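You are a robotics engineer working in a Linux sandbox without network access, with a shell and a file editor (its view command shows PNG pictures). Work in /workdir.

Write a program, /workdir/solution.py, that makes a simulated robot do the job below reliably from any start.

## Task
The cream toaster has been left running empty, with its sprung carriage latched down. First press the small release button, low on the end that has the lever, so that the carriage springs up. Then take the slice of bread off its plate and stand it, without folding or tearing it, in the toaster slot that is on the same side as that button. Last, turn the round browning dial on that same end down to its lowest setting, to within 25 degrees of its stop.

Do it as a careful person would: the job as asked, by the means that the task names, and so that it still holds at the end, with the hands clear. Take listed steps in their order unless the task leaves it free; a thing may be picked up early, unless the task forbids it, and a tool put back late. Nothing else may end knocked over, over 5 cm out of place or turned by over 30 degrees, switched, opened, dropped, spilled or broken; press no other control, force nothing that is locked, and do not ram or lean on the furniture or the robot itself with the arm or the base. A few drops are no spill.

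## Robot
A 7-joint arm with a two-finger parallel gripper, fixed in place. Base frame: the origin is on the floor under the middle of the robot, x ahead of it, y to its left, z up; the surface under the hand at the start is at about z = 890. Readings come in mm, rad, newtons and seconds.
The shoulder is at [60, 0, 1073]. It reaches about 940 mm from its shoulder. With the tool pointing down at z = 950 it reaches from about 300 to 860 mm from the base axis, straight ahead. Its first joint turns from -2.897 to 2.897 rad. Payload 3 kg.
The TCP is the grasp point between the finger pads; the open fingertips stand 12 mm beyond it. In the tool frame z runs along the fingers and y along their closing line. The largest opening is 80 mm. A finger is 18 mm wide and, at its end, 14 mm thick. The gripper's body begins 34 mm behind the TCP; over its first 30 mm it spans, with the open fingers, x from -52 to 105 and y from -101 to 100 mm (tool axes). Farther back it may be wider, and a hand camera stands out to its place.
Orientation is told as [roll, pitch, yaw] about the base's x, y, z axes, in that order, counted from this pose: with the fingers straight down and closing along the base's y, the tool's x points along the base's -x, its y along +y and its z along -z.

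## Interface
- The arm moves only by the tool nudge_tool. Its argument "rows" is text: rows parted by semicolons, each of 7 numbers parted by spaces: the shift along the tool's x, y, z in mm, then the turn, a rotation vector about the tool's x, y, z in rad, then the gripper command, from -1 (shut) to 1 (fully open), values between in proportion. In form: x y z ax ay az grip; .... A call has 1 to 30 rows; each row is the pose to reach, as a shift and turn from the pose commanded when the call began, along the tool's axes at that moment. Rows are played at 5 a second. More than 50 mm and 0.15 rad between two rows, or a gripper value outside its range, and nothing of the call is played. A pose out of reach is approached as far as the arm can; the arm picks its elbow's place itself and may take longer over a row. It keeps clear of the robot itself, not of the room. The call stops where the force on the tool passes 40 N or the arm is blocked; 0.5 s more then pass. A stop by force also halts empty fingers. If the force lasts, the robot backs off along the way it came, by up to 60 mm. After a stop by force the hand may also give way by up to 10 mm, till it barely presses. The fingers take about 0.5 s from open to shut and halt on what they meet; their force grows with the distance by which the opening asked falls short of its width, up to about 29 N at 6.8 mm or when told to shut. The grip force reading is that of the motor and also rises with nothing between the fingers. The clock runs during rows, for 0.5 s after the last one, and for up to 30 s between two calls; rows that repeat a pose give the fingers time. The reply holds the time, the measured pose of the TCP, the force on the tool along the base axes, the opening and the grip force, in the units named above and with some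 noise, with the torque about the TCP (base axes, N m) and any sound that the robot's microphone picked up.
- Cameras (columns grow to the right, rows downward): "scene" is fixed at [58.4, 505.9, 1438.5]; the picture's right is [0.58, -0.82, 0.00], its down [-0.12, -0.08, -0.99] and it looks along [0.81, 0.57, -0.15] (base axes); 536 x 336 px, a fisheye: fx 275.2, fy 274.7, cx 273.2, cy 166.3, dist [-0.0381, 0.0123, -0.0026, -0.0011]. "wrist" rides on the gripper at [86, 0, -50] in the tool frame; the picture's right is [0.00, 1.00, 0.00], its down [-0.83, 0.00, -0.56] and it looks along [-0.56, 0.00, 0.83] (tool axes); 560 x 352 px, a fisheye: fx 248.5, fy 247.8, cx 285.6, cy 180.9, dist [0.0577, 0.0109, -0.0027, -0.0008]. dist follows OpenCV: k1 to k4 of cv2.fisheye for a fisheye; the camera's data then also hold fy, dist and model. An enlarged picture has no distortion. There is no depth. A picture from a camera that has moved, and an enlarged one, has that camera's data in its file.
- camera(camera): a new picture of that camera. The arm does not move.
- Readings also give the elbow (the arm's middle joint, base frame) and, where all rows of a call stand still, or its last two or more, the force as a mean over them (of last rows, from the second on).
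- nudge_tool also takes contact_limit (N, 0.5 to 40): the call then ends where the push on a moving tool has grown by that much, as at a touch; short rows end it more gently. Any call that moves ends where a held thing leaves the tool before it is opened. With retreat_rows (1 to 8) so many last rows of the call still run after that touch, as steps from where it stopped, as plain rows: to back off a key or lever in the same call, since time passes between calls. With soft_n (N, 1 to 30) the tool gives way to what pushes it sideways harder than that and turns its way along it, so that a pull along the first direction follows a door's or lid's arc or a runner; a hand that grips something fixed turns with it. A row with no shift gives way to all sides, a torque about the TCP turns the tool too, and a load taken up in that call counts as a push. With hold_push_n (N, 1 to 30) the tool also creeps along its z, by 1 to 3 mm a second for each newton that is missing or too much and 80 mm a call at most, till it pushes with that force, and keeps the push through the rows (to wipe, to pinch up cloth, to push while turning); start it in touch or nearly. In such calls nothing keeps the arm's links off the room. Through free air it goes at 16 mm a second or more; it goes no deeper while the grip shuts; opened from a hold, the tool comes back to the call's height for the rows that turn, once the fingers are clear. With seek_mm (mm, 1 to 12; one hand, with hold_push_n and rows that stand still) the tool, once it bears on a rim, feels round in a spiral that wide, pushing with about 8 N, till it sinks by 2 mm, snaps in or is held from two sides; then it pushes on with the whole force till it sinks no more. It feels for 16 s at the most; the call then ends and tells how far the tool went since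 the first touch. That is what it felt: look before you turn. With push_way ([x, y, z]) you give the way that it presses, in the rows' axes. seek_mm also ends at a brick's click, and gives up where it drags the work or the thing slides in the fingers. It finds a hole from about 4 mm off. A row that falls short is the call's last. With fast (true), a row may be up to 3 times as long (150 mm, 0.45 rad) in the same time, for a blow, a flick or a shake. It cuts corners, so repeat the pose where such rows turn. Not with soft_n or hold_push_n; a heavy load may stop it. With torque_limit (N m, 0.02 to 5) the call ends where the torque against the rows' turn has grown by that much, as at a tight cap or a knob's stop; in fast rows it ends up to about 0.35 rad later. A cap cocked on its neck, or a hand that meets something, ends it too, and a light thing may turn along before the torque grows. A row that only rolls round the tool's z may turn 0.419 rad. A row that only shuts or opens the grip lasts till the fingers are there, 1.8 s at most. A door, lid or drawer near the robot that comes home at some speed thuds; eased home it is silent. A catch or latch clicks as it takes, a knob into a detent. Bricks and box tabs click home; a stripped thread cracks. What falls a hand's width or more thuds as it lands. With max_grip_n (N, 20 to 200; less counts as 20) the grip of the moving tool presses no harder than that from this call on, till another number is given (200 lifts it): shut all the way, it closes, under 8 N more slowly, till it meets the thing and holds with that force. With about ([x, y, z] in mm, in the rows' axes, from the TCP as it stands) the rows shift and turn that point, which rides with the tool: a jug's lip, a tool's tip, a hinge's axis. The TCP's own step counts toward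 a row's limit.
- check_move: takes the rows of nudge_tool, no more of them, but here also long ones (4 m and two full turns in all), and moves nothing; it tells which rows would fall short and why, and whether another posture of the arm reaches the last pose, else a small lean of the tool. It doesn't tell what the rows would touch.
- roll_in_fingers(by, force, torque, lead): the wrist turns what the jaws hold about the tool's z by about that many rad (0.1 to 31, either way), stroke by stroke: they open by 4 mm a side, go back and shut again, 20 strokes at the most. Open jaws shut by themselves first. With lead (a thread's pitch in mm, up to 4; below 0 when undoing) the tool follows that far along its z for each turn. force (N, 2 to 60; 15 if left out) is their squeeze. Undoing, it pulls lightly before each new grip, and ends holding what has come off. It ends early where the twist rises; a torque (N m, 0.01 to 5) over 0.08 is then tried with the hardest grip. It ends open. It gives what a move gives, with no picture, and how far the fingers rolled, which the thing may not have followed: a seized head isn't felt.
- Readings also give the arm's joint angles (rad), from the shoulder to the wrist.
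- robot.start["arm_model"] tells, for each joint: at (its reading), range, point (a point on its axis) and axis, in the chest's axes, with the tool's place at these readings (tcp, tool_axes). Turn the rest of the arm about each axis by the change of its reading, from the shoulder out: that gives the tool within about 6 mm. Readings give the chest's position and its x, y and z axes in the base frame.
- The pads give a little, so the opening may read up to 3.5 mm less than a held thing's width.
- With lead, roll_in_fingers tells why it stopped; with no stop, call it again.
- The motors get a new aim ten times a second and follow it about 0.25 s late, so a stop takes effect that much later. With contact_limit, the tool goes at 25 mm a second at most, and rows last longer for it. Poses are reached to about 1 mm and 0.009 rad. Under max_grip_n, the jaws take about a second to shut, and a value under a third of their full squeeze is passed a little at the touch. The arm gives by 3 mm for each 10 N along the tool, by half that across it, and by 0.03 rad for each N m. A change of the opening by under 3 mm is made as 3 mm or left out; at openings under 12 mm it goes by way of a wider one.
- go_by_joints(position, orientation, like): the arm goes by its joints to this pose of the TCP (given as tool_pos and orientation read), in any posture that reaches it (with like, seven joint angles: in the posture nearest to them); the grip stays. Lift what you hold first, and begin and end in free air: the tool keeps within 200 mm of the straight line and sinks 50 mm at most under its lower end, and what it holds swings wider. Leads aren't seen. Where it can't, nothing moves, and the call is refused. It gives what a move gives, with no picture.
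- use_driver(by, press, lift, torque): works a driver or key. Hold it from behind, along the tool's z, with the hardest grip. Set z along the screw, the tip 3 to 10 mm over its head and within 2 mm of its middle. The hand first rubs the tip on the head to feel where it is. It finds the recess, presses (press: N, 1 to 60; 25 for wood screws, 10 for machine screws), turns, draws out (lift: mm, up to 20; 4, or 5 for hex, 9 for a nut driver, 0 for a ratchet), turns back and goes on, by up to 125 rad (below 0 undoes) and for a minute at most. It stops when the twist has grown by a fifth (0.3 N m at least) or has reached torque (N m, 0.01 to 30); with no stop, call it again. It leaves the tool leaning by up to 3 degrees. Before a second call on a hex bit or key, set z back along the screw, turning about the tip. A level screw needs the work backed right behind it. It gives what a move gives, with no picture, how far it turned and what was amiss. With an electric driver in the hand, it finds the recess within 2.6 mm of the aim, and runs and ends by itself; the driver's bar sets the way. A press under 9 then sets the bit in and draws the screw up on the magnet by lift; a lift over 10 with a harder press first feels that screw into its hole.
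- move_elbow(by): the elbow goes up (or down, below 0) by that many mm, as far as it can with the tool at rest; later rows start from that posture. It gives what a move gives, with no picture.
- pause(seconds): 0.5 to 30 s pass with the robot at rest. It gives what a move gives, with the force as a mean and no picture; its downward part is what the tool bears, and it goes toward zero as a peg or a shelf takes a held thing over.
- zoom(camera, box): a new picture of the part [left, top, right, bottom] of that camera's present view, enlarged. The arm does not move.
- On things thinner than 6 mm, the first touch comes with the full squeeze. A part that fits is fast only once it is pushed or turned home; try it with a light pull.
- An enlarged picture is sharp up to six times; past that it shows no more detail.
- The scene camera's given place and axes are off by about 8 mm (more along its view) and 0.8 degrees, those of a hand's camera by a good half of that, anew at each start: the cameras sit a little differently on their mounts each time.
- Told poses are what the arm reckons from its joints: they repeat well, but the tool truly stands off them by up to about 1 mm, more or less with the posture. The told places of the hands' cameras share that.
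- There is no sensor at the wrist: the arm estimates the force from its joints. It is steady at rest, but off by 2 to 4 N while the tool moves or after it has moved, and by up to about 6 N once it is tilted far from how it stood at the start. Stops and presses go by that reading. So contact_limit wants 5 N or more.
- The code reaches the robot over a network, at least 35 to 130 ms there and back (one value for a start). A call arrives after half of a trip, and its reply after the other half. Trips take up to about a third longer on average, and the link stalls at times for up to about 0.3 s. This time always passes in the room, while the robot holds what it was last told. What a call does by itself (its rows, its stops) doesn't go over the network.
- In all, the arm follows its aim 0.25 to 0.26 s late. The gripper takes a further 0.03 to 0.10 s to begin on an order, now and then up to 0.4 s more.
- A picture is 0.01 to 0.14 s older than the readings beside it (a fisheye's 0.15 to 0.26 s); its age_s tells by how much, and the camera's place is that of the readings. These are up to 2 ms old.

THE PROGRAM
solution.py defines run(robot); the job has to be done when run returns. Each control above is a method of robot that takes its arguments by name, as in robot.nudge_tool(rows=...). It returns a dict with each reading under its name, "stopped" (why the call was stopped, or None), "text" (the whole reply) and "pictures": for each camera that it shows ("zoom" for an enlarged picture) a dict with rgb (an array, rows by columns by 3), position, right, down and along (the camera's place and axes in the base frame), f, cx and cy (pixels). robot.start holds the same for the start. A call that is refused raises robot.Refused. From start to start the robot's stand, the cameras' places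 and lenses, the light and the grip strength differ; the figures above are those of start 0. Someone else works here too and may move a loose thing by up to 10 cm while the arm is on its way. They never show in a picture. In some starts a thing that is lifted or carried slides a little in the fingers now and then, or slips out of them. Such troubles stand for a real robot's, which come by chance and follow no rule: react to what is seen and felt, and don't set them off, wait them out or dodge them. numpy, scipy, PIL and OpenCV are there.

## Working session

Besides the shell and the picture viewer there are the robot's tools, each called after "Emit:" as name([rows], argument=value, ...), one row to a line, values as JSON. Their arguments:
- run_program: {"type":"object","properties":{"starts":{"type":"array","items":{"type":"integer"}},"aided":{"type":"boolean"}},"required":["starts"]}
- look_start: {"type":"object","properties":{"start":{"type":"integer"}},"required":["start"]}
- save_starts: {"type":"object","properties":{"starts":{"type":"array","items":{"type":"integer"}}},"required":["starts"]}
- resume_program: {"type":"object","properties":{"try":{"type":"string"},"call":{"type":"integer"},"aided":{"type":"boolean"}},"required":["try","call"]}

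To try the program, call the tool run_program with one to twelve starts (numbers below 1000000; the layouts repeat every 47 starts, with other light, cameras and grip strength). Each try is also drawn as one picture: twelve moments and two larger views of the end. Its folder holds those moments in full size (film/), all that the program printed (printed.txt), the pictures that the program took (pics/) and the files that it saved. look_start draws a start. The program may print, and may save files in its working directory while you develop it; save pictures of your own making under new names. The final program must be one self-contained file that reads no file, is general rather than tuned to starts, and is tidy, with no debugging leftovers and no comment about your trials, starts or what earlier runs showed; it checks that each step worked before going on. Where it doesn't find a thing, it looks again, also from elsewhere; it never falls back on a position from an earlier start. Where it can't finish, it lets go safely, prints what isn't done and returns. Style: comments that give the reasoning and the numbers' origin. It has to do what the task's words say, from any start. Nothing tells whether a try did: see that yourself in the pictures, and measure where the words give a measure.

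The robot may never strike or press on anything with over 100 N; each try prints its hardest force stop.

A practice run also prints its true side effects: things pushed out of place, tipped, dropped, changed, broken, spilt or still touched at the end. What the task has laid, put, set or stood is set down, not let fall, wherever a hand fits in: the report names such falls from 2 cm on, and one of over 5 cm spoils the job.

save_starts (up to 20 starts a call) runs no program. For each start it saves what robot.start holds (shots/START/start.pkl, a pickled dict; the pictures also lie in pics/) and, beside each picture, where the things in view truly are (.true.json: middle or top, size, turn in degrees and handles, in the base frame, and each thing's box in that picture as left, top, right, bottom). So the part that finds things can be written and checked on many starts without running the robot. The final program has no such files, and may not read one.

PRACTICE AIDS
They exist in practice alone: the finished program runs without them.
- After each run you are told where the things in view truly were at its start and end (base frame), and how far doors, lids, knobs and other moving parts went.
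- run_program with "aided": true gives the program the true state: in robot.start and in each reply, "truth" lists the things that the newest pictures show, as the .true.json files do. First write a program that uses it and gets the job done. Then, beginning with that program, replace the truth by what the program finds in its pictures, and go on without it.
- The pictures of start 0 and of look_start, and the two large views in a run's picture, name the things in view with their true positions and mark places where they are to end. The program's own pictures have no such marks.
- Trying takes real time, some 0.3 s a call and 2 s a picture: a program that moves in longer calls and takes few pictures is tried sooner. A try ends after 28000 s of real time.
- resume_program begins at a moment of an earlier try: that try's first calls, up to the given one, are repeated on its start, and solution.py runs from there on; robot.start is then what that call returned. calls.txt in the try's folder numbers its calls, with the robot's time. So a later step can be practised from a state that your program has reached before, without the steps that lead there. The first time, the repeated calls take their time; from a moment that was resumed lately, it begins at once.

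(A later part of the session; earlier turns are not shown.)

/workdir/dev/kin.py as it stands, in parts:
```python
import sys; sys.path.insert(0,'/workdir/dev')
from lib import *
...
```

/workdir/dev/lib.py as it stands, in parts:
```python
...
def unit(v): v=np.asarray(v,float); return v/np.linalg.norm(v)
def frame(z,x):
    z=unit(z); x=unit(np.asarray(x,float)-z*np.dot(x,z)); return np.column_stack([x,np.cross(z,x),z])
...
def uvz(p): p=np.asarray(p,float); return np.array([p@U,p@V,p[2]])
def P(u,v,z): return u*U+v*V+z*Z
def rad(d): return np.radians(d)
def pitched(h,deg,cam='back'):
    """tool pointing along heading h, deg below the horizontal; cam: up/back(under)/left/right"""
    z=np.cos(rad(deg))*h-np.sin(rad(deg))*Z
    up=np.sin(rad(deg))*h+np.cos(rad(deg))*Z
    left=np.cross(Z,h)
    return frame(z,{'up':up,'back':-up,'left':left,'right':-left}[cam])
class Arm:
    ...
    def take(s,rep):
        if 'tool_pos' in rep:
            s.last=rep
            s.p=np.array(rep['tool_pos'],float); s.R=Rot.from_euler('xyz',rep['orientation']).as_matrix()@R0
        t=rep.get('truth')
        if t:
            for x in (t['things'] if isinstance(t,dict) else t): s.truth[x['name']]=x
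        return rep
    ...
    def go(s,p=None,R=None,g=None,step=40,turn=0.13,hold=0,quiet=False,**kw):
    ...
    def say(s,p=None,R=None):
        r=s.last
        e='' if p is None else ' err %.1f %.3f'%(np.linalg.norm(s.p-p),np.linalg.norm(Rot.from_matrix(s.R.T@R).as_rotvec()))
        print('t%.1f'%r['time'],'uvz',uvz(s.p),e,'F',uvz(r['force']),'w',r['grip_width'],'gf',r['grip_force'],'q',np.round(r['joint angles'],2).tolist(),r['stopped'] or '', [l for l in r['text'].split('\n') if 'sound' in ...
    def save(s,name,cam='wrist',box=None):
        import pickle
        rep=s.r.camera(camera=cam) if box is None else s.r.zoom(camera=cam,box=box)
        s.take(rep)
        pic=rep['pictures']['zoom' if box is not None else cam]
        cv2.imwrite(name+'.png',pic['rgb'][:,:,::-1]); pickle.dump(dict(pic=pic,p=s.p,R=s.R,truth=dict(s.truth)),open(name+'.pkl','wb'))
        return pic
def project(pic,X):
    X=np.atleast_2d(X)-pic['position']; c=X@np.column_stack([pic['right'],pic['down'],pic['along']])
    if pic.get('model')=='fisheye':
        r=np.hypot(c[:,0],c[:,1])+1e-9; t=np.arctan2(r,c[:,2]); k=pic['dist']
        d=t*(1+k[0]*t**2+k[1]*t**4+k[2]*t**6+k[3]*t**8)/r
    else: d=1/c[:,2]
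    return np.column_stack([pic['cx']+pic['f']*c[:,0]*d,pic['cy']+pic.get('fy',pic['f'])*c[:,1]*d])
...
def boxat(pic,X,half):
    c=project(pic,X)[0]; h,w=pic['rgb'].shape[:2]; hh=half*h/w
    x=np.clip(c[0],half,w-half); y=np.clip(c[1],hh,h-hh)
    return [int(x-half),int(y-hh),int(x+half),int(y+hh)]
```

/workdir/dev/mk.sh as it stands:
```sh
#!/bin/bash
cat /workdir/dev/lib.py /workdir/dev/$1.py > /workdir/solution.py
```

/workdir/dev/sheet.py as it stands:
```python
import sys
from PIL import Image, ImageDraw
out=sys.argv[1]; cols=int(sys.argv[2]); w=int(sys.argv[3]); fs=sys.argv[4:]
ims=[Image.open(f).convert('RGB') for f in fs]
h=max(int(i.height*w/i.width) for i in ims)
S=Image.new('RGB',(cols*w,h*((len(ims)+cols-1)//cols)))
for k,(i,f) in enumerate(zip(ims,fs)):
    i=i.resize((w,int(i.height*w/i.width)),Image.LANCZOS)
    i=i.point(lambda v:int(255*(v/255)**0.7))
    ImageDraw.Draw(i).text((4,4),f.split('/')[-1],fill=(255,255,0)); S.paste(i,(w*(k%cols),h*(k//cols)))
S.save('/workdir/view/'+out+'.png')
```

View /workdir/view/a.png

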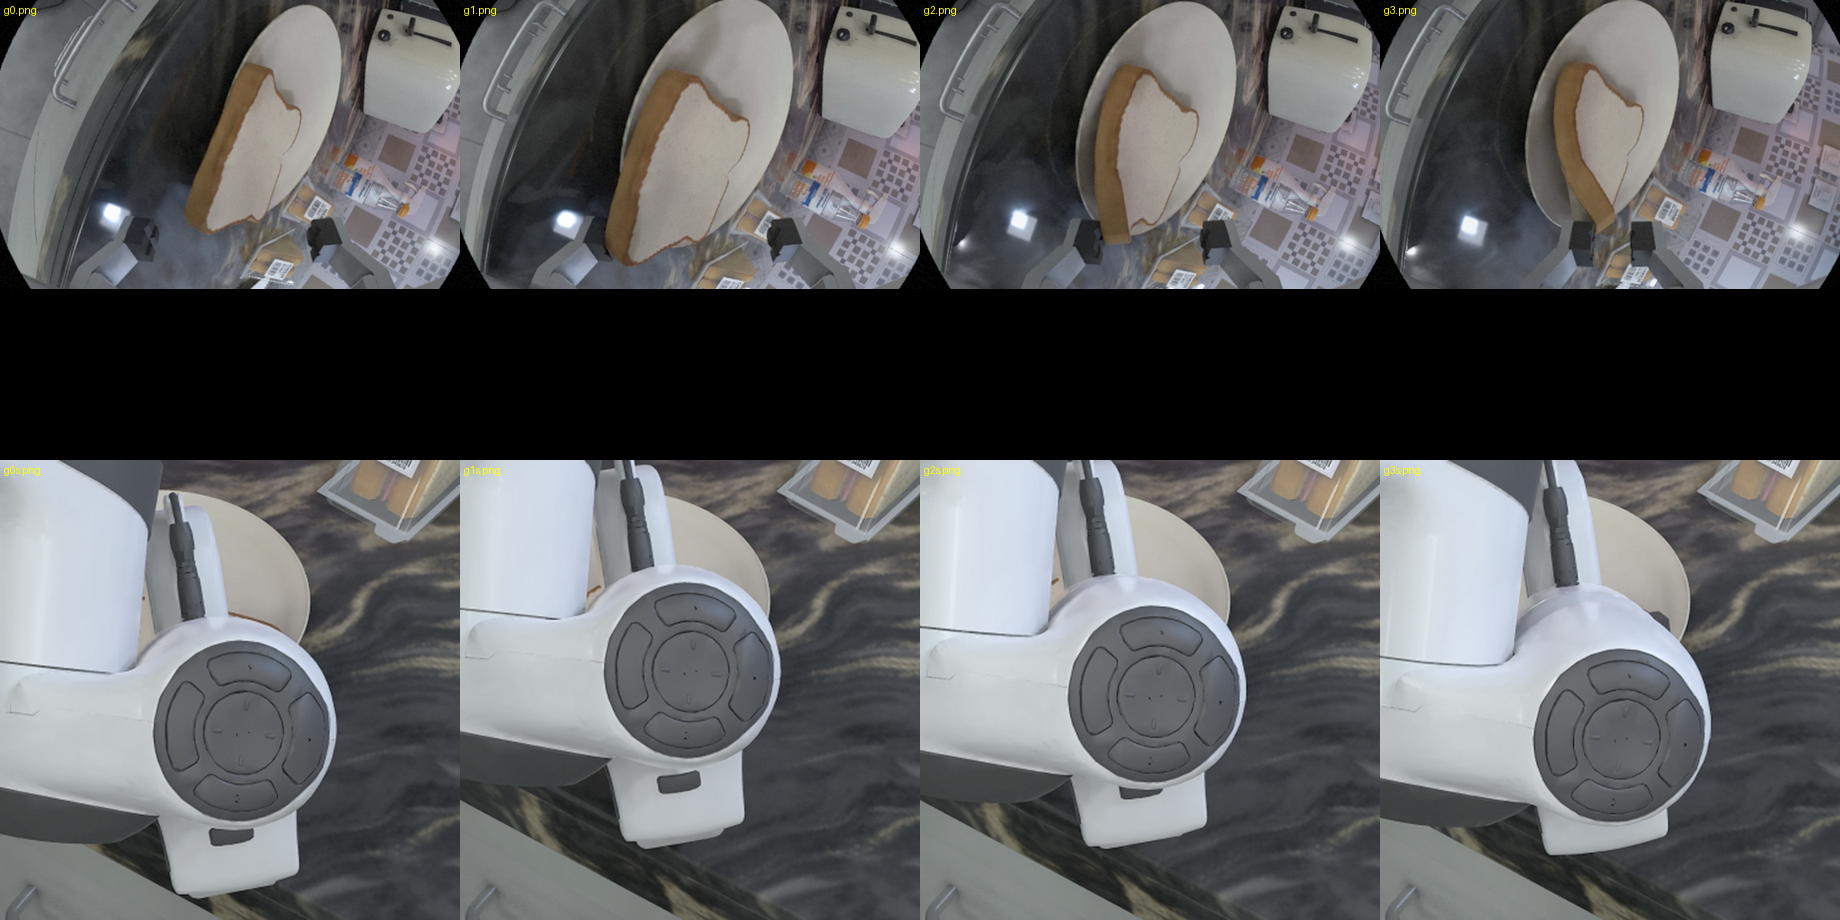

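```bash
cd /workdir; cat > dev/sideview.py <<'E'
import sys; sys.path.insert(0,'/workdir/dev')
from lib import *
import pickle
# resample wrist pictures onto the tool's y-z plane, drawn with world-up up
out=[]
for f in sys.argv[1:]:
    d=pickle.load(open(f,'rb')); pic=d['pic']; R=d['R']
    h=np.cross(R[:,0],Z); h=unit(h*np.sign(h@R[:,2]))
    A,B=np.meshgrid(np.arange(-60,90,.25),np.arange(110,-10,-.25))
    o=d['p']*[1,1,0]+890*Z
    X=o+A[...,None]*h+B[...,None]*Z
    q=project(pic,X.reshape(-1,3)).reshape(A.shape+(2,)).astype(np.float32)
    im=cv2.remap(pic['rgb'][:,:,::-1].copy(),q[...,0],q[...,1],cv2.INTER_CUBIC)
    im=(255*(im/255.)**.6).astype(np.uint8)
    for k in range(-60,90,10):
        cv2.line(im,((k+60)*4,0),((k+60)*4,480),(0,110,0),1); cv2.putText(im,str(k),((k+60)*4,12),0,.35,(0,255,255))
    for k in range(0,110,10):
        cv2.line(im,(0,(110-k)*4),(600,(110-k)*4),(0,110,0),1); cv2.putText(im,str(k),(0,(110-k)*4),0,.35,(0,255,255))
    out.append(im); print(f,d['p'])
while len(out)%3: out.append(out[0]*0)
cv2.imwrite('/workdir/view/a.png',np.vstack([np.hstack(out[i:i+3]) for i in range(0,len(out),3)]))
E
cd runs/009_start23; python3 ../../dev/sideview.py g0.pkl g1.pkl g2.pkl
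```

```text
g0.pkl [479.6  80.5 949.3]
g1.pkl [480.  117.6 944.8]
g2.pkl [479.  112.2 956.9]
```

View /workdir/view/a.png

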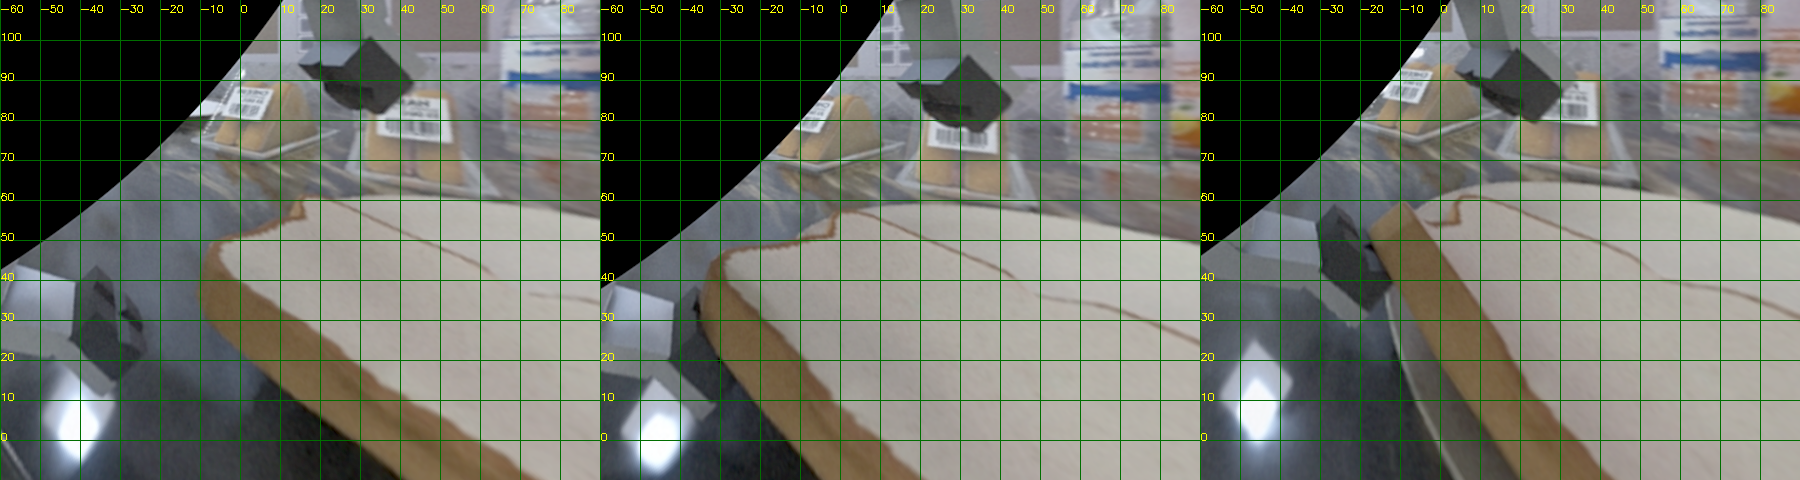

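```bash
cd /workdir; cat >> dev/lib.py <<'E'
def hd(deg): return np.array([np.cos(rad(deg)),np.sin(rad(deg)),0])
def bread(a):
    t=a.truth['slice of bread']; return np.array(t['centre']),np.array(t['corners']),t['top_z']
def G(w): return w/40-1
def play(a,items,**kw):
    t='; '.join('%.2f %.2f %.2f %.4f %.4f %.4f %.3f'%(*(a.R.T@(p-a.p)),*Rot.from_matrix(a.R.T@R).as_rotvec(),G(w)) for p,R,w in items)
    a.g=G(items[-1][2]); rep=a.take(a.r.nudge_tool(rows=t,**kw)); a.say(*items[-1][:2]); return rep
E
cat > dev/e6.py <<'E'
def run(robot):
    a=Arm(robot)
    sc=a.save('s0','scene')
    o=uvz(a.truth['toaster browning dial']['pivot'])
    a.go(P(o[0]-200,o[1]-50,1150),pitched(U,90,'back'),quiet=True)
    R=pitched(U,50,'back'); tip=R@np.array([-9,0,12.])
    a.go(P(o[0]-80,o[1]+64,970),R,g=-1,quiet=True)
    a.go(P(o[0]-15,o[1]+64,929)-tip,R,step=15,hold=2,contact_limit=8)
    for d in (-6,-4.5,-3.5,-2.5,-1.5):
        rep=a.go(P(o[0]+d,o[1]+64,929)-tip,R,hold=1)
        if 'heard' in rep['text']: break
    a.save('on_s','scene',boxat(sc,a.p+60*Z,45)); print(a.truth['toaster lever'])
    a.go(P(o[0]-100,o[1]+64,970),R,quiet=True)
    a.go(P(o[0]-200,o[1]-100,1100),pitched(U,90,'back'),g=1,quiet=True)
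    a.save('v0')
    c,cs,top=bread(a); c[2]=0
    d=hd(279); R=pitched(-d,90,'back')
    a.go(c-d*55+990*Z,R,g=1,quiet=True)
    a.go(c-d*55+930*Z,R,hold=1,quiet=True)
    def zt(s): return np.interp(np.hypot(53,max(0,-s+8)),[58,74,84,94],[896,901,904.5,909])+1.5+12
    a.go(c-d*55+zt(-55)*Z,R,step=3,hold=1,contact_limit=6)
    a.save('p1')
    play(a,[(c+d*s+max(zt(s),911)*Z,R,80) for s in np.arange(-51,22,4)],contact_limit=6)
    a.save('p2'); 
    a.go(a.p-4*d,quiet=True)
    a.go(c+d*40+1020*Z,R)
    a.save('p4'); a.save('p4s','scene',boxat(sc,c+905*Z,40)); print(bread(a))
    pc=np.array(a.truth['side plate']['centre'])*[1,1,0]
    c,cs,top=bread(a); lead=cs[np.argmax(cs@d)]*[1,1,0]
    h=unit((c-lead)*[1,1,0]); print('heading',np.degrees(np.arctan2(h[1],h[0])),'overhang',np.linalg.norm(lead-pc)-100)
    over=np.linalg.norm(lead-pc)-100; lead=lead+890*Z+over*h
    def pose(s,ht,w,th):
        R=pitched(h,th,'left'); up=np.sin(rad(th))*h+np.cos(rad(th))*Z
        return lead+s*h+ht*Z+up*w/2-12*R[:,2],R,w
    def snap(n):
        a.save(n); print(n,bread(a)[0],bread(a)[1].tolist(),bread(a)[2])
    p,R,w=pose(-55,90,80,41)
    a.go(p+30*Z,pitched(h,90,'left'),g=1,quiet=True)
    a.go(p,R,quiet=True)
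    a.go(*pose(-50,28,80,41)[:2],step=20,hold=1)
    a.go(*pose(-42,15,80,41)[:2],step=4,contact_limit=8,hold=1)
    snap('g0')
    a.go(*pose(-4,15,80,41)[:2],step=5,contact_limit=8,hold=1)
    snap('g1')
    play(a,[pose(-4,20,80,41),pose(-4,25,70,41),pose(-3,30,58,41),pose(-2,35,46,41)])
    snap('g2')
    play(a,[pose(-1,39,34,41),pose(0,43,24,41),pose(1,46,16,41)])
    snap('g3')
    for w in (12,8):
        play(a,[pose(1,46,w,41)]*4)
    snap('g4')
    a.go(a.p+45*Z+30*h,pitched(h,65,'left'),step=15,hold=2)
    snap('g5')
    a.go(a.p+70*Z+20*h,pitched(h,90,'left'),step=15,hold=2)
    snap('g6'); a.save('g6s','scene',boxat(sc,a.p-30*Z,40))
E
dev/mk.sh e6
```

```text
(no output)
```

Emit:
run_program(starts=[23], aided=true)

```text
start 23: the program ran to its end; ended at 50 s after 41 calls; force stops 0; side effects: none; picture: runs/010_start23/film.png
truly, at the start (base frame, mm): slice of bread middle [473.0, 204.0, 903.0]; toaster browning dial middle [383.0, 482.0, 928.0], turned to 100.0 degrees (shut 0.0, open 250.0); dish paste tub middle [63.0, 629.0, 908.0], turned -45.0 degrees; kettle switch middle [290.0, 747.0, 928.0], turned to 0.0 degrees (shut 0.0, open 14.0); kettle lid middle [322.0, 852.0, 1105.0], turned to -0.0 degrees (shut 0.0, open 82.0); toaster lever middle [439.0, 581.0, 941.0], slid to 75.2 (shut 0.0, open 76.0); toaster middle [461.0, 603.0, 985.0], turned -45.0 degrees; kettle middle [342.0, 832.0, 1004.0], turned -45.0 degrees
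truly, at the end (base frame, mm): slice of bread middle [502.0, 206.0, 904.0]; toaster browning dial middle [383.0, 482.0, 928.0], turned to 100.0 degrees (shut 0.0, open 250.0); side plate middle [474.0, 205.0, 900.0], turned -45.0 degrees; sandwich pack cover middle [686.0, 312.0, 939.0], turned -51.0 degrees; ham sandwich middle [689.0, 315.0, 916.0]; sandwich pack middle [689.0, 315.0, 894.0], turned -51.0 degrees; sandwich pack cover middle [761.0, 230.0, 939.0], turned -37.0 degrees; cheese sandwich middle [764.0, 233.0, 915.0]; sandwich pack middle [764.0, 234.0, 894.0], turned -37.0 degrees; lid middle [721.0, 481.0, 1100.0], turned -45.0 degrees; still water bottle middle [721.0, 481.0, 996.0], turned -45.0 degrees; top drawer middle [542.0, 231.0, 643.0], slid to 0.0 (shut 0.0, open 380.0)
truly, parts that move: toaster browning dial turns from 0 (shut) to 250 (open) degrees: 100 at the start, 100 to 100 on the way, 100 at the end; kettle switch turns from 0 (shut) to 14 (open) degrees: 0 at the start, 0 to 0 on the way, 0 at the end; kettle lid turns from 0 (shut) to 82 (open) degrees: -0 at the start, -0 to -0 on the way, -0 at the end; toaster lever slides from 0 (shut) to 76 (open) mm: 75.2 at the start, -0 to 75.4 on the way, -0 at the end; toaster cancel button slides from 0 (shut) to 2 (open) mm: -0 at the start, -0 to -0 on the way, -0 at the end; top drawer slides from 0 (shut) to 380 (open) mm: 0 at the start, 0 to 0 on the way, 0 at the end
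w 79.9 gf 0.0 q [1.5, 0.09, -0.93, 2.45, 0.11, 0.64, -1.24]  
t25.4 uvz [ 466.3 -207.2  911.4]  err 0.4 0.009 F [ 0.1 -0.5  2. ] w 79.9 gf 0.0 q [1.4, -0.01, -0.99, 2.55, -0.01, 0.59, -1.31]  
t27.5 uvz [ 455.2 -222.7 1019.7]  err 0.3 0.002 F [-0.1 -0.2  0.3] w 79.9 gf 0.1 q [1.32, -0.37, -0.92, 2.45, -0.36, 0.96, -1.08]  
(array([478., 144., 909.]), array([[546., 145., 912.],
       [476., 211., 903.],
       [410., 134., 911.],
       [474.,  76., 920.]]), 930.0)
heading 86.63353933657021 overhang 29.0
t34.9 uvz [ 386.2 -284.6  957. ]  err 1.1 0.005 F [-2.1 -0.4  1.6] w 79.9 gf 0.0 q [1.3, -0.74, -1.45, 2.67, 0.22, 0.63, -0.22]  
t36.7 uvz [ 391.9 -278.7  942.6]  err 0.5 0.006 F [-2.  -0.3  2. ] w 79.9 gf 0.0 q [1.36, -0.74, -1.5, 2.69, 0.23, 0.56, -0.24]  
g0 [478. 144. 909.] [[546.0, 145.0, 912.0], [476.0, 211.0, 903.0], [410.0, 134.0, 911.0], [474.0, 76.0, 920.0]] 930.0
t39.2 uvz [ 419.8 -253.2  942.3]  err 1.0 0.003 F [-1.2 -0.6  0.4] w 79.9 gf 0.1 q [1.46, -0.73, -1.5, 2.7, 0.27, 0.49, -0.21]  
g1 [478. 144. 909.] [[546.0, 145.0, 912.0], [476.0, 211.0, 903.0], [410.0, 134.0, 911.0], [474.0, 77.0, 921.0]] 931.0
t40.8 uvz [ 414.4 -259.9  950.4]  err 0.9 0.002 F [-0.9  1.6  2.6] w 45.9 gf 0.1 q [1.42, -0.73, -1.47, 2.69, 0.26, 0.53, -0.2]  
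g2 [479. 148. 912.] [[546.0, 148.0, 911.0], [469.0, 214.0, 906.0], [410.0, 137.0, 911.0], [475.0, 87.0, 942.0]] 949.0
t42.1 uvz [ 408.5 -263.5  950. ]  err 0.5 0.002 F [-2.   1.1  1.5] w 16.2 gf 0.3 q [1.39, -0.73, -1.47, 2.69, 0.25, 0.55, -0.2]  
g3 [478. 151. 914.] [[546.0, 149.0, 911.0], [469.0, 215.0, 906.0], [410.0, 138.0, 911.0], [474.0, 96.0, 953.0]] 959.0
t43.6 uvz [ 407.8 -264.8  948.5]  err 0.3 0.002 F [-1.6  0.9  1.8] w 10.5 gf 1.1 q [1.4, -0.73, -1.48, 2.69, 0.25, 0.55, -0.21]  
t45.5 uvz [ 406.2 -266.6  947.1]  err 0.9 0.012 F [-1.5  0.4  1.9] w 8.4 gf 0.2 q [1.4, -0.74, -1.49, 2.7, 0.24, 0.53, -0.21]  
g4 [478. 150. 912.] [[546.0, 149.0, 911.0], [469.0, 215.0, 906.0], [410.0, 138.0, 910.0], [475.0, 94.0, 948.0]] 952.0
t47.4 uvz [ 428.8 -246.1  992.2]  err 0.6 0.009 F [0.  0.8 1.3] w 8.4 gf 0.2 q [1.16, -0.44, -0.99, 2.63, 0.08, 0.66, 0.19]  
g5 [478. 157. 934.] [[545.0, 152.0, 926.0], [468.0, 213.0, 905.0], [410.0, 150.0, 943.0], [477.0, 125.0, 994.0]] 996.0
t49.6 uvz [ 443.9 -233.1 1062. ]  err 0.4 0.005 F [-0.4 -0.4  1. ] w 8.4 gf 0.1 q [0.98, -0.36, -0.6, 2.41, -0.23, 1.04, 0.59]  
g6 [502. 206. 904.] [[539.0, 263.0, 909.0], [454.0, 255.0, 898.0], [460.0, 153.0, 903.0], [556.0, 165.0, 911.0]] 919.0
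```

```bash
cd /workdir/runs/010_start23; python3 ../../dev/sheet.py a 4 460 p1.png p2.png g1.png g2.png g3.png g4.png g5.png g6.png; head -8 printed.txt | cut -c1-260
```

```text
t7.9 uvz [587.5 133.9 932.6]  err 0.3 0.000 F [-0.6  0.2  3. ] w 0.0 gf 21.5 q [0.81, 0.21, 0.2, 2.28, -1.78, 0.18, 1.92]  
t8.9 uvz [597.2 133.5 932.6]  err 0.8 0.000 F [ 0.  -1.6  1.3] w 0.0 gf 21.9 q [0.81, 0.23, 0.2, 2.25, -1.76, 0.17, 1.89]  
t9.9 uvz [598.1 134.4 932.7]  err 0.5 0.000 F [ 0.2 -1.3  1.7] w 0.0 gf 21.6 q [0.81, 0.24, 0.2, 2.25, -1.75, 0.17, 1.89]  
t10.9 uvz [599.4 133.9 931.5]  err 0.9 0.000 F [-0.3 -0.8  1.9] w 0.0 gf 22.1 q [0.81, 0.24, 0.2, 2.25, -1.76, 0.17, 1.89]  
t11.9 uvz [599.7 134.4 932.8]  err 0.8 0.000 F [-1.2 -1.1  1.3] w 0.0 gf 21.6 q [0.81, 0.24, 0.2, 2.25, -1.75, 0.17, 1.88]  ['heard: pop, click']
{'name': 'toaster lever', 'centre': [439.0, 581.0, 1016.0], 'handles': [[355.0, 497.0, 1053.0]], 'moves': 'slides', 'axis': [0.0, 0.0, -1.0], 'now': -0.0, 'shut_open': [0.0, 76.0]}
t20.9 uvz [ 511.7 -145.4  917.3]  err 0.7 0.005 F [ 0.1 -0.4  2.4] w 79.9 gf 0.0 q [1.5, 0.09, -0.93, 2.45, 0.11, 0.64, -1.24]  
t25.4 uvz [ 466.3 -207.2  911.4]  err 0.4 0.009 F [ 0.1 -0.5  2. ] w 79.9 gf 0.0 q [1.4, -0.01, -0.99, 2.55, -0.01, 0.59, -1.31]  
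```

View /workdir/view/a.png

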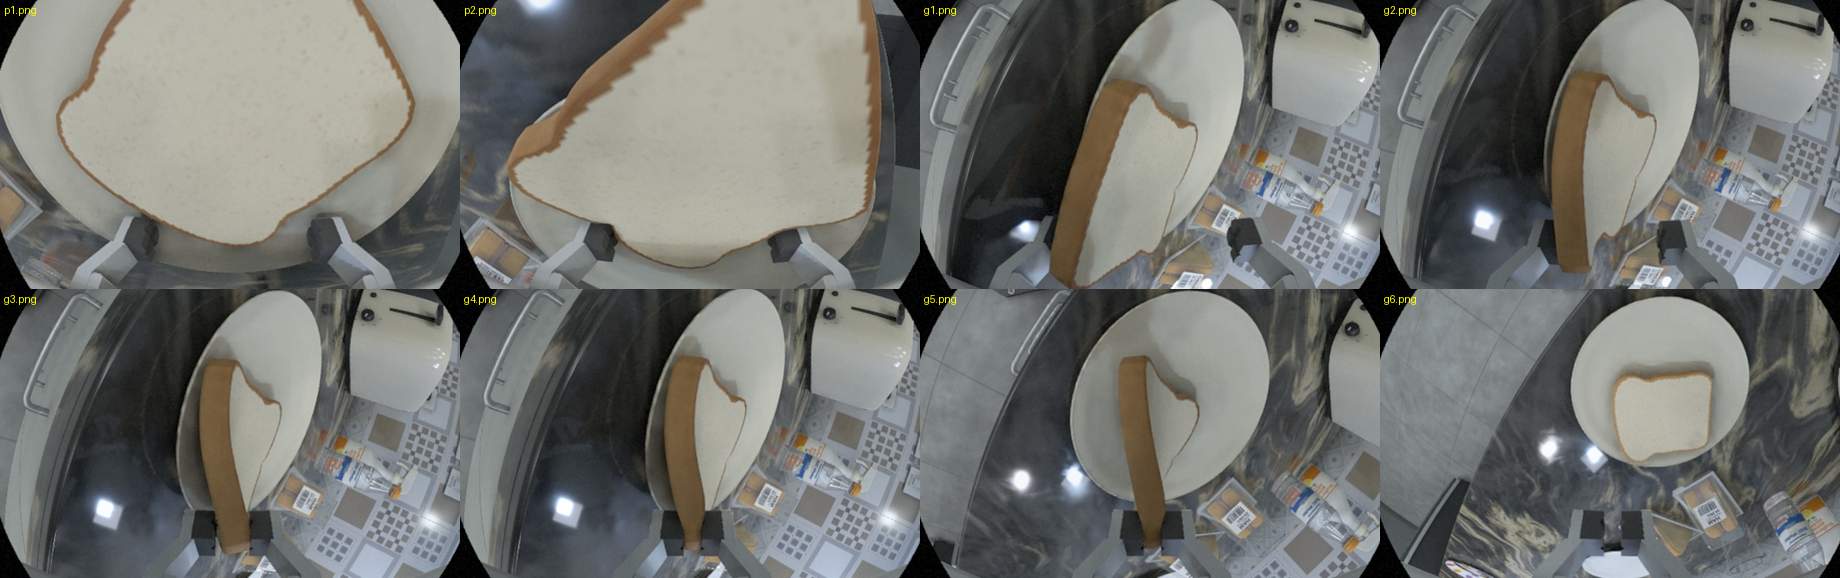

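```bash
cd /workdir; sed -n 24,41p runs/010_start23/calls.txt | tr '\n' ';'; cat > dev/e7.py <<'E'
def run(robot):
    a=Arm(robot)
    sc=a.save('s0','scene')
    h=unit(a.R[:,2]*[1,1,0]); p,R=a.p.copy(),a.R.copy()
    def snap(n):
        a.save(n); print(n,bread(a)[0],bread(a)[1].tolist(),bread(a)[2])
    for w in (8,5,2):
        play(a,[(p,R,w)]*5)
        snap('w%d'%w)
    a.go(a.p+45*Z+30*h,pitched(h,65,'left'),step=15,hold=2)
    snap('g5')
    a.go(a.p+70*Z+20*h,pitched(h,90,'left'),step=15,hold=2)
    snap('g6'); a.save('g6s','scene',boxat(sc,a.p-30*Z,40))
    a.go(a.p-70*Z-20*h,pitched(h,65,'left'),step=15,hold=2)
    a.go(a.p-35*Z-30*h,R,step=15,hold=2)
    a.go(g=0,hold=2)
    a.go(a.p-50*h+20*Z)
    a.go(a.p+100*Z+50*h,pitched(h,90,'left'),hold=2)
    pic=a.save('g7'); a.save('g7z','wrist',boxat(pic,bread(a)[0],110))
E
dev/mk.sh e7
```

```text
24 33.3 s nudge_tool;25 34.9 s nudge_tool;26 36.7 s nudge_tool;27 36.8 s camera;28 39.2 s nudge_tool;29 39.3 s camera;30 40.8 s nudge_tool;31 40.8 s camera;32 42.1 s nudge_tool;33 42.2 s camera;34 43.6 s nudge_tool;35 45.5 s nudge_tool;36 45.6 s camera;37 47.4 s nudge_tool;38 47.5 s camera;39 49.6 s nudge_tool;40 49.7 s camera;41 49.8 s zoom;
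```

Emit:
resume_program(try="010_start23", call=33, aided=true)

```text
start 23: the program ran to its end; ended at 62 s after 19 calls; force stops 0; side effects: none; picture: runs/011_start23/film.png
truly, at the start (base frame, mm): slice of bread middle [473.0, 204.0, 903.0]; toaster browning dial middle [383.0, 482.0, 928.0], turned to 100.0 degrees (shut 0.0, open 250.0); dish paste tub middle [63.0, 629.0, 908.0], turned -45.0 degrees; kettle switch middle [290.0, 747.0, 928.0], turned to 0.0 degrees (shut 0.0, open 14.0); kettle lid middle [322.0, 852.0, 1105.0], turned to -0.0 degrees (shut 0.0, open 82.0); toaster lever middle [439.0, 581.0, 941.0], slid to 75.2 (shut 0.0, open 76.0); toaster middle [461.0, 603.0, 985.0], turned -45.0 degrees; kettle middle [342.0, 832.0, 1004.0], turned -45.0 degrees
truly, at the end (base frame, mm): slice of bread middle [478.0, 143.0, 910.0]; side plate middle [474.0, 205.0, 900.0], turned -45.0 degrees; sandwich pack cover middle [686.0, 312.0, 939.0], turned -51.0 degrees; ham sandwich middle [689.0, 315.0, 916.0]; sandwich pack cover middle [761.0, 230.0, 939.0], turned -37.0 degrees; sandwich pack middle [689.0, 315.0, 894.0], turned -51.0 degrees; cheese sandwich middle [764.0, 233.0, 915.0]; sandwich pack middle [764.0, 234.0, 894.0], turned -37.0 degrees
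truly, parts that move: toaster browning dial turns from 0 (shut) to 250 (open) degrees: 100 at the start, 100 to 100 on the way, 100 at the end; kettle switch turns from 0 (shut) to 14 (open) degrees: 0 at the start, 0 to 0 on the way, 0 at the end; kettle lid turns from 0 (shut) to 82 (open) degrees: -0 at the start, -0 to -0 on the way, -0 at the end; toaster lever slides from 0 (shut) to 76 (open) mm: 75.2 at the start, -0 to 75.4 on the way, -0 at the end; top drawer slides from 0 (shut) to 380 (open) mm: 0 at the start, 0 to 0 on the way, 0 at the end; toaster cancel button slides from 0 (shut) to 2 (open) mm: -0 at the start, -0 to -0 on the way, -0 at the end
t44.1 uvz [ 408.4 -264.   950. ]  err 0.5 0.000 F [-1.9  1.2  1.5] w 7.6 gf 1.3 q [1.4, -0.73, -1.47, 2.69, 0.25, 0.55, -0.2]  
w8 [478. 151. 914.] [[547.0, 150.0, 911.0], [469.0, 215.0, 906.0], [410.0, 138.0, 911.0], [474.0, 96.0, 952.0]] 956.0
t46.5 uvz [ 408.1 -263.4  950. ]  err 0.2 0.000 F [-2.3  1.2  1.8] w 4.9 gf 1.0 q [1.4, -0.74, -1.48, 2.69, 0.22, 0.54, -0.18]  
w5 [478. 151. 914.] [[546.0, 149.0, 911.0], [469.0, 216.0, 906.0], [410.0, 139.0, 910.0], [477.0, 97.0, 953.0]] 955.0
t48.6 uvz [ 407.9 -263.3  950.8]  err 0.7 0.000 F [-1.9  1.2  1.6] w 3.2 gf 5.2 q [1.39, -0.74, -1.47, 2.69, 0.22, 0.54, -0.18]  
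w2 [478. 151. 914.] [[546.0, 149.0, 911.0], [469.0, 216.0, 906.0], [410.0, 139.0, 911.0], [477.0, 97.0, 955.0]] 956.0
t50.5 uvz [ 430.4 -243.6  995.9]  err 0.4 0.004 F [-0.9  0.5  0.8] w 3.0 gf 4.7 q [1.15, -0.46, -0.98, 2.64, 0.08, 0.65, 0.2]  
g5 [478. 158. 938.] [[545.0, 156.0, 929.0], [464.0, 209.0, 908.0], [411.0, 144.0, 943.0], [542.0, 139.0, 933.0]] 1002.0
t52.6 uvz [ 445.1 -230.4 1066.1]  err 0.4 0.005 F [-1.3 -0.4 -0.4] w 3.0 gf 5.1 q [0.98, -0.37, -0.59, 2.41, -0.24, 1.05, 0.6]  
g6 [ 478.  152. 1000.] [[544.0, 153.0, 991.0], [411.0, 159.0, 1014.0], [411.0, 150.0, 1014.0], [543.0, 140.0, 991.0]] 1072.0
t54.9 uvz [ 430.3 -243.   995.3]  err 1.1 0.008 F [-1.8  0.2  0.9] w 3.0 gf 5.0 q [1.14, -0.44, -0.96, 2.63, 0.11, 0.67, 0.18]  
t56.7 uvz [ 407.9 -263.3  960.3]  err 0.3 0.004 F [-1.7  0.7  1.9] w 3.0 gf 4.6 q [1.35, -0.7, -1.41, 2.69, 0.29, 0.57, -0.21]  
t58.3 uvz [ 407.9 -263.3  960.3]  err 0.1 0.000 F [-1.6  0.8  1.9] w 40.2 gf 0.0 q [1.35, -0.7, -1.41, 2.69, 0.29, 0.57, -0.21]  
t59.3 uvz [ 370.1 -296.1  980.5]  err 0.7 0.000 F [-1.8  1.1  0.4] w 40.2 gf 0.0 q [1.17, -0.72, -1.35, 2.66, 0.23, 0.72, -0.22]  
t61.7 uvz [ 407.8 -263.3 1080.7]  err 0.6 0.004 F [-0.3  0.7  1. ] w 40.2 gf 0.1 q [0.83, -0.44, -0.54, 2.43, -0.24, 1.1, 0.5]
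```

```bash
cd /workdir/runs/011_start23; python3 ../../dev/sheet.py a 3 560 w5.png w2.png g5.png g6.png g6s.png g7z.png; cat calls.txt | tail -22 | tr '\n' ';'
```

```text
31 40.8 s camera;32 42.1 s nudge_tool;33 42.2 s camera;34 42.3 s camera;35 44.1 s nudge_tool;36 44.2 s camera;37 46.5 s nudge_tool;38 46.6 s camera;39 48.6 s nudge_tool;40 48.7 s camera;41 50.5 s nudge_tool;42 50.6 s camera;43 52.6 s nudge_tool;44 52.8 s camera;45 52.8 s zoom;46 54.9 s nudge_tool;47 56.7 s nudge_tool;48 58.3 s nudge_tool;49 59.3 s nudge_tool;50 61.7 s nudge_tool;51 61.7 s camera;52 61.9 s zoom;
```

View /workdir/view/a.png

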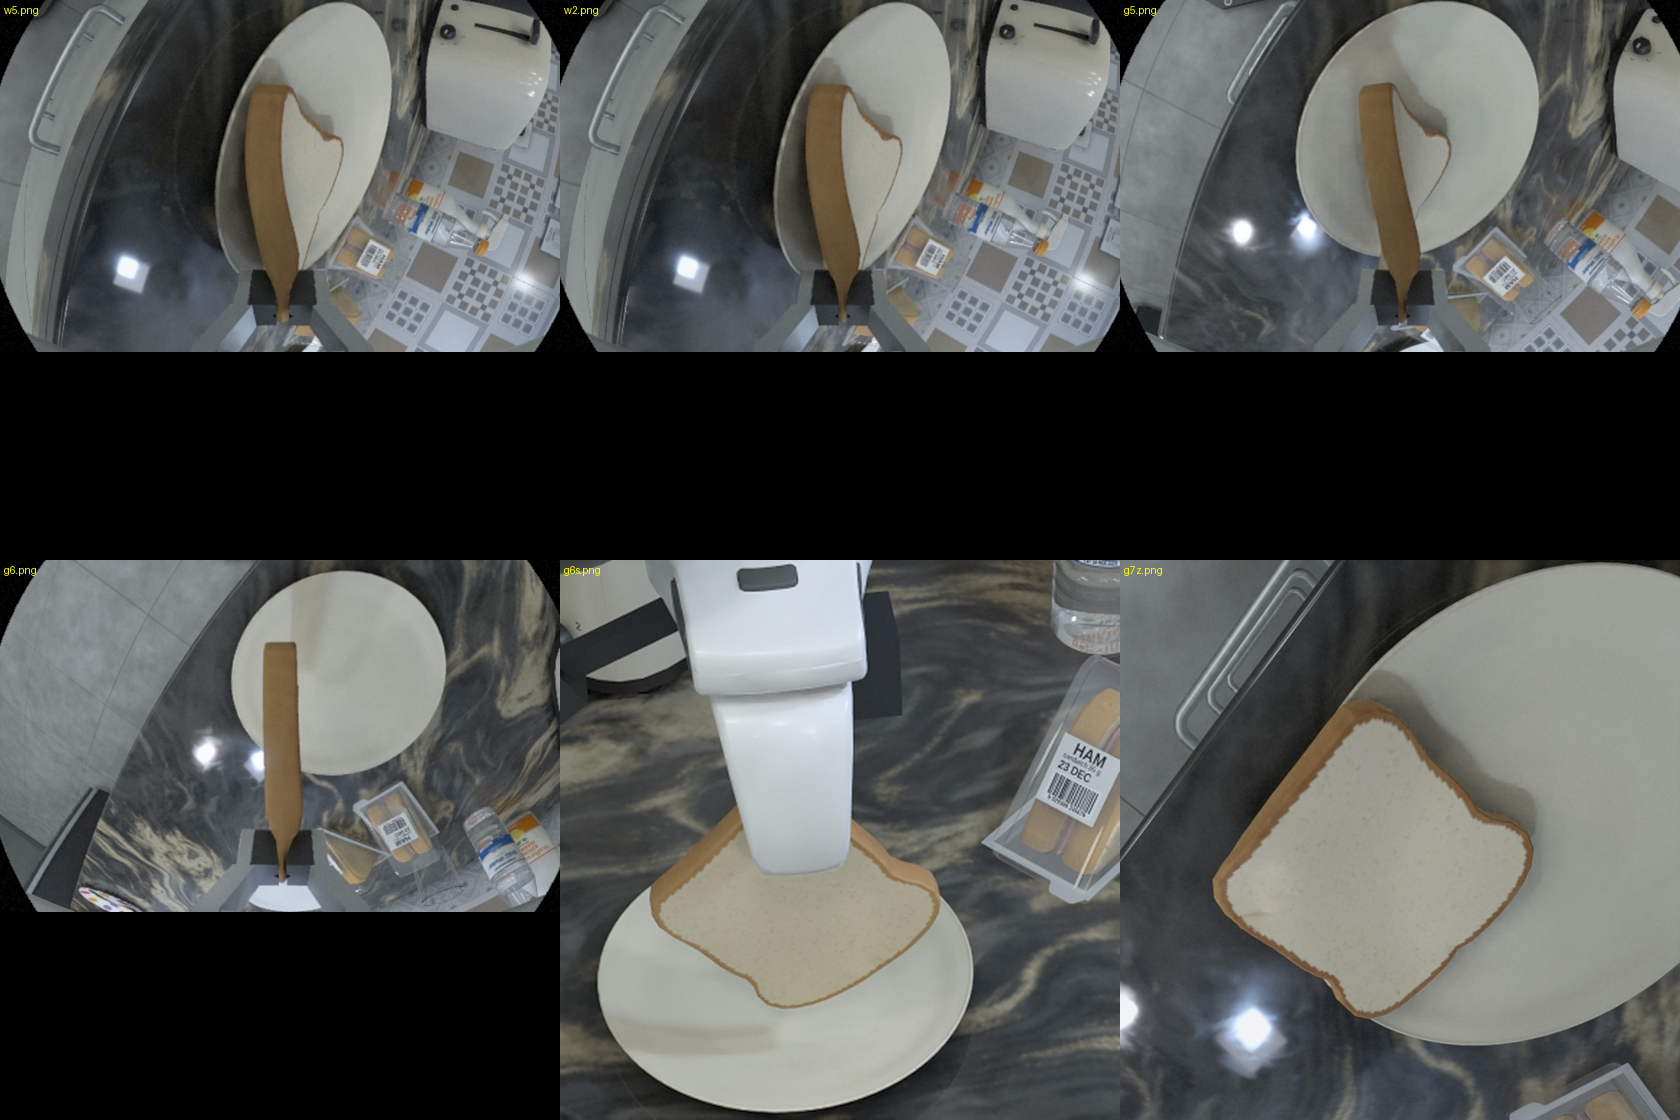

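```bash
cd /workdir
cat > dev/e8.py <<'E'
def run(robot):
    a=Arm(robot); a.g=G(2)
    sc=a.save('s0','scene')
    o=np.array([617.3,70,928])
    def snap(n):
        a.save(n); a.save(n+'s','scene',boxat(sc,a.p-30*Z,40)); print(n,uvz(bread(a)[0]),[uvz(c).round().tolist() for c in bread(a)[1]],bread(a)[2])
    a.go(P(o[0]-170,o[1]-150,1130),frame(-Z,hd(260)),step=25,turn=.1)
    a.go(P(o[0]-150,o[1]-50,1200),frame(-Z,hd(350)),step=25,turn=.1)
    a.go(P(o[0]-100,o[1]+58,1230),pitched(U,70,'up'),step=25,turn=.1)
    R=pitched(U,48,'up')
    a.go(P(o[0]+93,o[1]+58,1215),R,step=25,turn=.1,hold=2)
    snap('i0')
    a.go(P(o[0]+93,o[1]+58,1175),R,step=8,hold=1)
    snap('i1')
    a.go(P(o[0]+93,o[1]+58,1104),R,step=8,hold=1,contact_limit=6)
    snap('i2')
    a.go(g=G(34),hold=3)
    snap('i3')
    a.go(a.p-50*R[:,2],step=10)
    a.go(P(o[0]+60,o[1]+58,1200),R,g=1)
    snap('i4'); print(a.truth['toaster lever'])
    a.go(P(o[0]-150,o[1],1200),pitched(U,90,'up'))
    a.go(P(o[0]-150,o[1],1150),pitched(U,90,'right'))
    a.go(P(o[0]-150,o[1],1100),pitched(U,90,'back'))
    R=pitched(U,50,'back'); tip=R@np.array([-9,0,12.])
    a.go(P(o[0]-70,o[1],960),R,g=G(40))
    c=P(*o)
    def sw(deg,back):
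        Q=Rot.from_rotvec(U*rad(deg)).as_matrix(); return c-back*U-Q@tip,Q@R
    a.go(*sw(0,30),step=15,hold=1); snap('d0')
    a.go(*sw(18,2),step=5,turn=.06,hold=1,contact_limit=8)
    for k in range(3):
        rep=a.go(g=G(18),hold=3); print(rep['wrist_torque'])
        rep=play(a,[(*sw(x,2),18) for x in np.linspace(18,-18,10)[1:]]+[(*sw(-18,2),18)],torque_limit=.5); print(uvz(rep['wrist_torque'])*100,rep['text'].split('\n')[-1])
        a.go(g=G(36),hold=2)
        a.save('d%d'%(k+1)); print(a.truth['toaster browning dial']['now'])
        play(a,[(*sw(x,2),36) for x in np.linspace(-18,18,7)[1:]])
    a.go(*sw(0,50),step=15,hold=1); snap('d4')
E
dev/mk.sh e8
```

```text
(no output)
```

Emit:
resume_program(try="011_start23", call=44, aided=true)

```text
start 23: the program ran to its end; ended at 119 s after 47 calls; force stops 0; side effects: none; picture: runs/012_start23/film.png
truly, at the start (base frame, mm): slice of bread middle [473.0, 204.0, 903.0]; toaster browning dial middle [383.0, 482.0, 928.0], turned to 100.0 degrees (shut 0.0, open 250.0); dish paste tub middle [63.0, 629.0, 908.0], turned -45.0 degrees; kettle switch middle [290.0, 747.0, 928.0], turned to 0.0 degrees (shut 0.0, open 14.0); kettle lid middle [322.0, 852.0, 1105.0], turned to -0.0 degrees (shut 0.0, open 82.0); toaster lever middle [439.0, 581.0, 941.0], slid to 75.2 (shut 0.0, open 76.0); toaster middle [461.0, 603.0, 985.0], turned -45.0 degrees; kettle middle [342.0, 832.0, 1004.0], turned -45.0 degrees
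truly, at the end (base frame, mm): toaster cancel button middle [343.0, 527.0, 928.0], slid to -0.0 (shut 0.0, open 2.0); slice of bread middle [419.0, 612.0, 1065.0]; toaster browning dial middle [383.0, 482.0, 928.0], turned to 0.0 degrees (shut 0.0, open 250.0); toaster lever middle [439.0, 581.0, 1016.0], slid to -0.0 (shut 0.0, open 76.0); toaster middle [461.0, 603.0, 985.0], turned -45.0 degrees; side plate middle [474.0, 205.0, 900.0], turned -45.0 degrees; kettle switch middle [290.0, 747.0, 928.0], turned to 0.0 degrees (shut 0.0, open 14.0); dish paste tub middle [63.0, 629.0, 908.0], turned -45.0 degrees; ham sandwich middle [689.0, 315.0, 916.0]; sandwich pack cover middle [686.0, 312.0, 939.0], turned -51.0 degrees; sandwich pack middle [689.0, 315.0, 894.0], turned -51.0 degrees; still water bottle middle [721.0, 481.0, 996.0], turned -45.0 degrees; kettle middle [342.0, 832.0, 1004.0], turned -45.0 degrees; top drawer middle [542.0, 231.0, 643.0], slid to 0.0 (shut 0.0, open 380.0); kettle base middle [319.0, 854.0, 901.0], turned -45.0 degrees; lid middle [721.0, 481.0, 1100.0], turned -45.0 degrees
truly, parts that move: toaster browning dial turns from 0 (shut) to 250 (open) degrees: 100 at the start, -0 to 100 on the way, 0 at the end; kettle switch turns from 0 (shut) to 14 (open) degrees: 0 at the start, 0 to 0 on the way, 0 at the end; kettle lid turns from 0 (shut) to 82 (open) degrees: -0 at the start, -0 to -0 on the way, -0 at the end; toaster lever slides from 0 (shut) to 76 (open) mm: 75.2 at the start, -0 to 75.2 on the way, -0 at the end; toaster cancel button slides from 0 (shut) to 2 (open) mm: -0 at the start, -0 to -0 on the way, -0 at the end; top drawer slides from 0 (shut) to 380 (open) mm: 0 at the start, 0 to 0 on the way, 0 at the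 end; worktop light switch turns from -9 (shut) to 9 (open) degrees: 9 at the start, 9 to 9 on the way, 9 at the end; hood light switch turns from -9 (shut) to 9 (open) degrees: 9 at the start, 9 to 9 on the way, 9 at the end
.5  1. ] w 39.7 gf 0.0 q [2.85, 0.82, -2.11, 2.38, 1.1, 1.22, -2.52]  
t84.1 uvz [ 514.8   74.3 1108.2]  err 186.1 1.943 F [-1.3 -0.4  1. ] w 39.7 gf 0.0 q [2.85, 0.82, -2.11, 2.38, 1.1, 1.22, -2.52]  
d0 [ 729.   136.5 1065. ] [[783.0, 126.0, 1026.0], [777.0, 149.0, 1108.0], [675.0, 140.0, 1035.0], [675.0, 129.0, 1028.0]] 1120.0
t93.7 uvz [601.   68.6 931.3]  err 0.5 0.004 F [-1.3 -0.3  1.4] w 39.7 gf 0.1 q [2.37, 0.74, -1.34, 2.35, 2.08, 0.6, -1.18]  
t95.3 uvz [601.   68.8 931.4]  err 0.2 0.000 F [-1.1 -0.1  1.5] w 23.2 gf 16.9 q [2.37, 0.74, -1.34, 2.35, 2.08, 0.6, -1.18]  
[0.08, -0.04, 0.03]
t97.9 uvz [600.7  70.9 931.7]  err 0.5 0.006 F [-0.3 -2.7  2. ] w 23.2 gf 16.6 q [2.47, 1.01, -1.25, 2.31, 1.61, 0.24, -0.84]  
[36.8 -7.1 12. ] chest axes: [[1.0, 0.0, 0.0], [0.0, 1.0, 0.0], [0.0, 0.0, 1.0]]
t99.1 uvz [600.8  70.9 931.7]  err 0.1 0.000 F [-0.4 -2.1  1.7] w 36.2 gf 0.1 q [2.47, 1.01, -1.25, 2.31, 1.61, 0.24, -0.84]  
63.0
t101.0 uvz [600.1  69.2 931.4]  err 0.7 0.002 F [-0.1 -0.9  1.8] w 36.2 gf 0.1 q [2.37, 0.72, -1.34, 2.35, 2.08, 0.59, -1.19]  
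t102.6 uvz [600.1  69.2 931.3]  err 0.1 0.002 F [-0.1 -0.6  1.9] w 23.2 gf 16.4 q [2.37, 0.72, -1.34, 2.35, 2.08, 0.59, -1.19]  
[-0.06, 0.15, 0.01]
t105.6 uvz [600.3  71.  931.2]  err 0.4 0.009 F [-4.3 -1.8  4.4] w 23.2 gf 16.5 q [2.46, 0.98, -1.24, 2.31, 1.58, 0.22, -0.82]  ['heard: click']
[38.2  4.2 18. ] heard: click
t107.4 uvz [600.3  71.  931.2]  err 0.0 0.000 F [-0.1 -1.9  1.9] w 36.2 gf 0.2 q [2.46, 0.98, -1.25, 2.31, 1.58, 0.22, -0.82]  
27.1
t109.4 uvz [601.3  69.3 931.1]  err 0.7 0.005 F [-1.1 -0.6  2.3] w 36.2 gf 0.0 q [2.35, 0.68, -1.31, 2.34, 2.07, 0.55, -1.21]  
t111.0 uvz [601.4  69.2 930.9]  err 0.2 0.000 F [-1.1 -0.5  2.2] w 23.2 gf 16.7 q [2.35, 0.68, -1.31, 2.34, 2.07, 0.55, -1.21]  
[0.07, 0.16, -0.01]
t113.6 uvz [600.8  70.7 930.6]  err 0.7 0.006 F [-0.6 -0.6  2.7] w 23.2 gf 16.6 q [2.44, 0.95, -1.22, 2.31, 1.59, 0.19, -0.86]  ['heard: click']
[41.7 -2.1  0. ] heard: click
t115.0 uvz [600.8  70.5 930.8]  err 0.3 0.004 F [-0.5 -1.5  2.2] w 36.2 gf 0.1 q [2.44, 0.95, -1.22, 2.31, 1.59, 0.19, -0.86]  
0.0
t116.9 uvz [600.3  69.7 931.6]  err 0.9 0.002 F [-0.6  0.5  1.7] w 36.2 gf 0.1 q [2.35, 0.67, -1.31, 2.34, 2.07, 0.54, -1.22]  
t118.5 uvz [553.   69.3 931.2]  err 0.8 0.003 F [-1.8 -1.7  0.9] w 36.2 gf 0.0 q [2.55, 0.73, -1.33, 2.43, 1.99, 0.28, -1.2]  
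d4 [ 729.   136.5 1065. ] [[783.0, 125.0, 1026.0], [776.0, 150.0, 1108.0], [675.0, 140.0, 1035.0], [674.0, 128.0, 1028.0]] 1120.0
```

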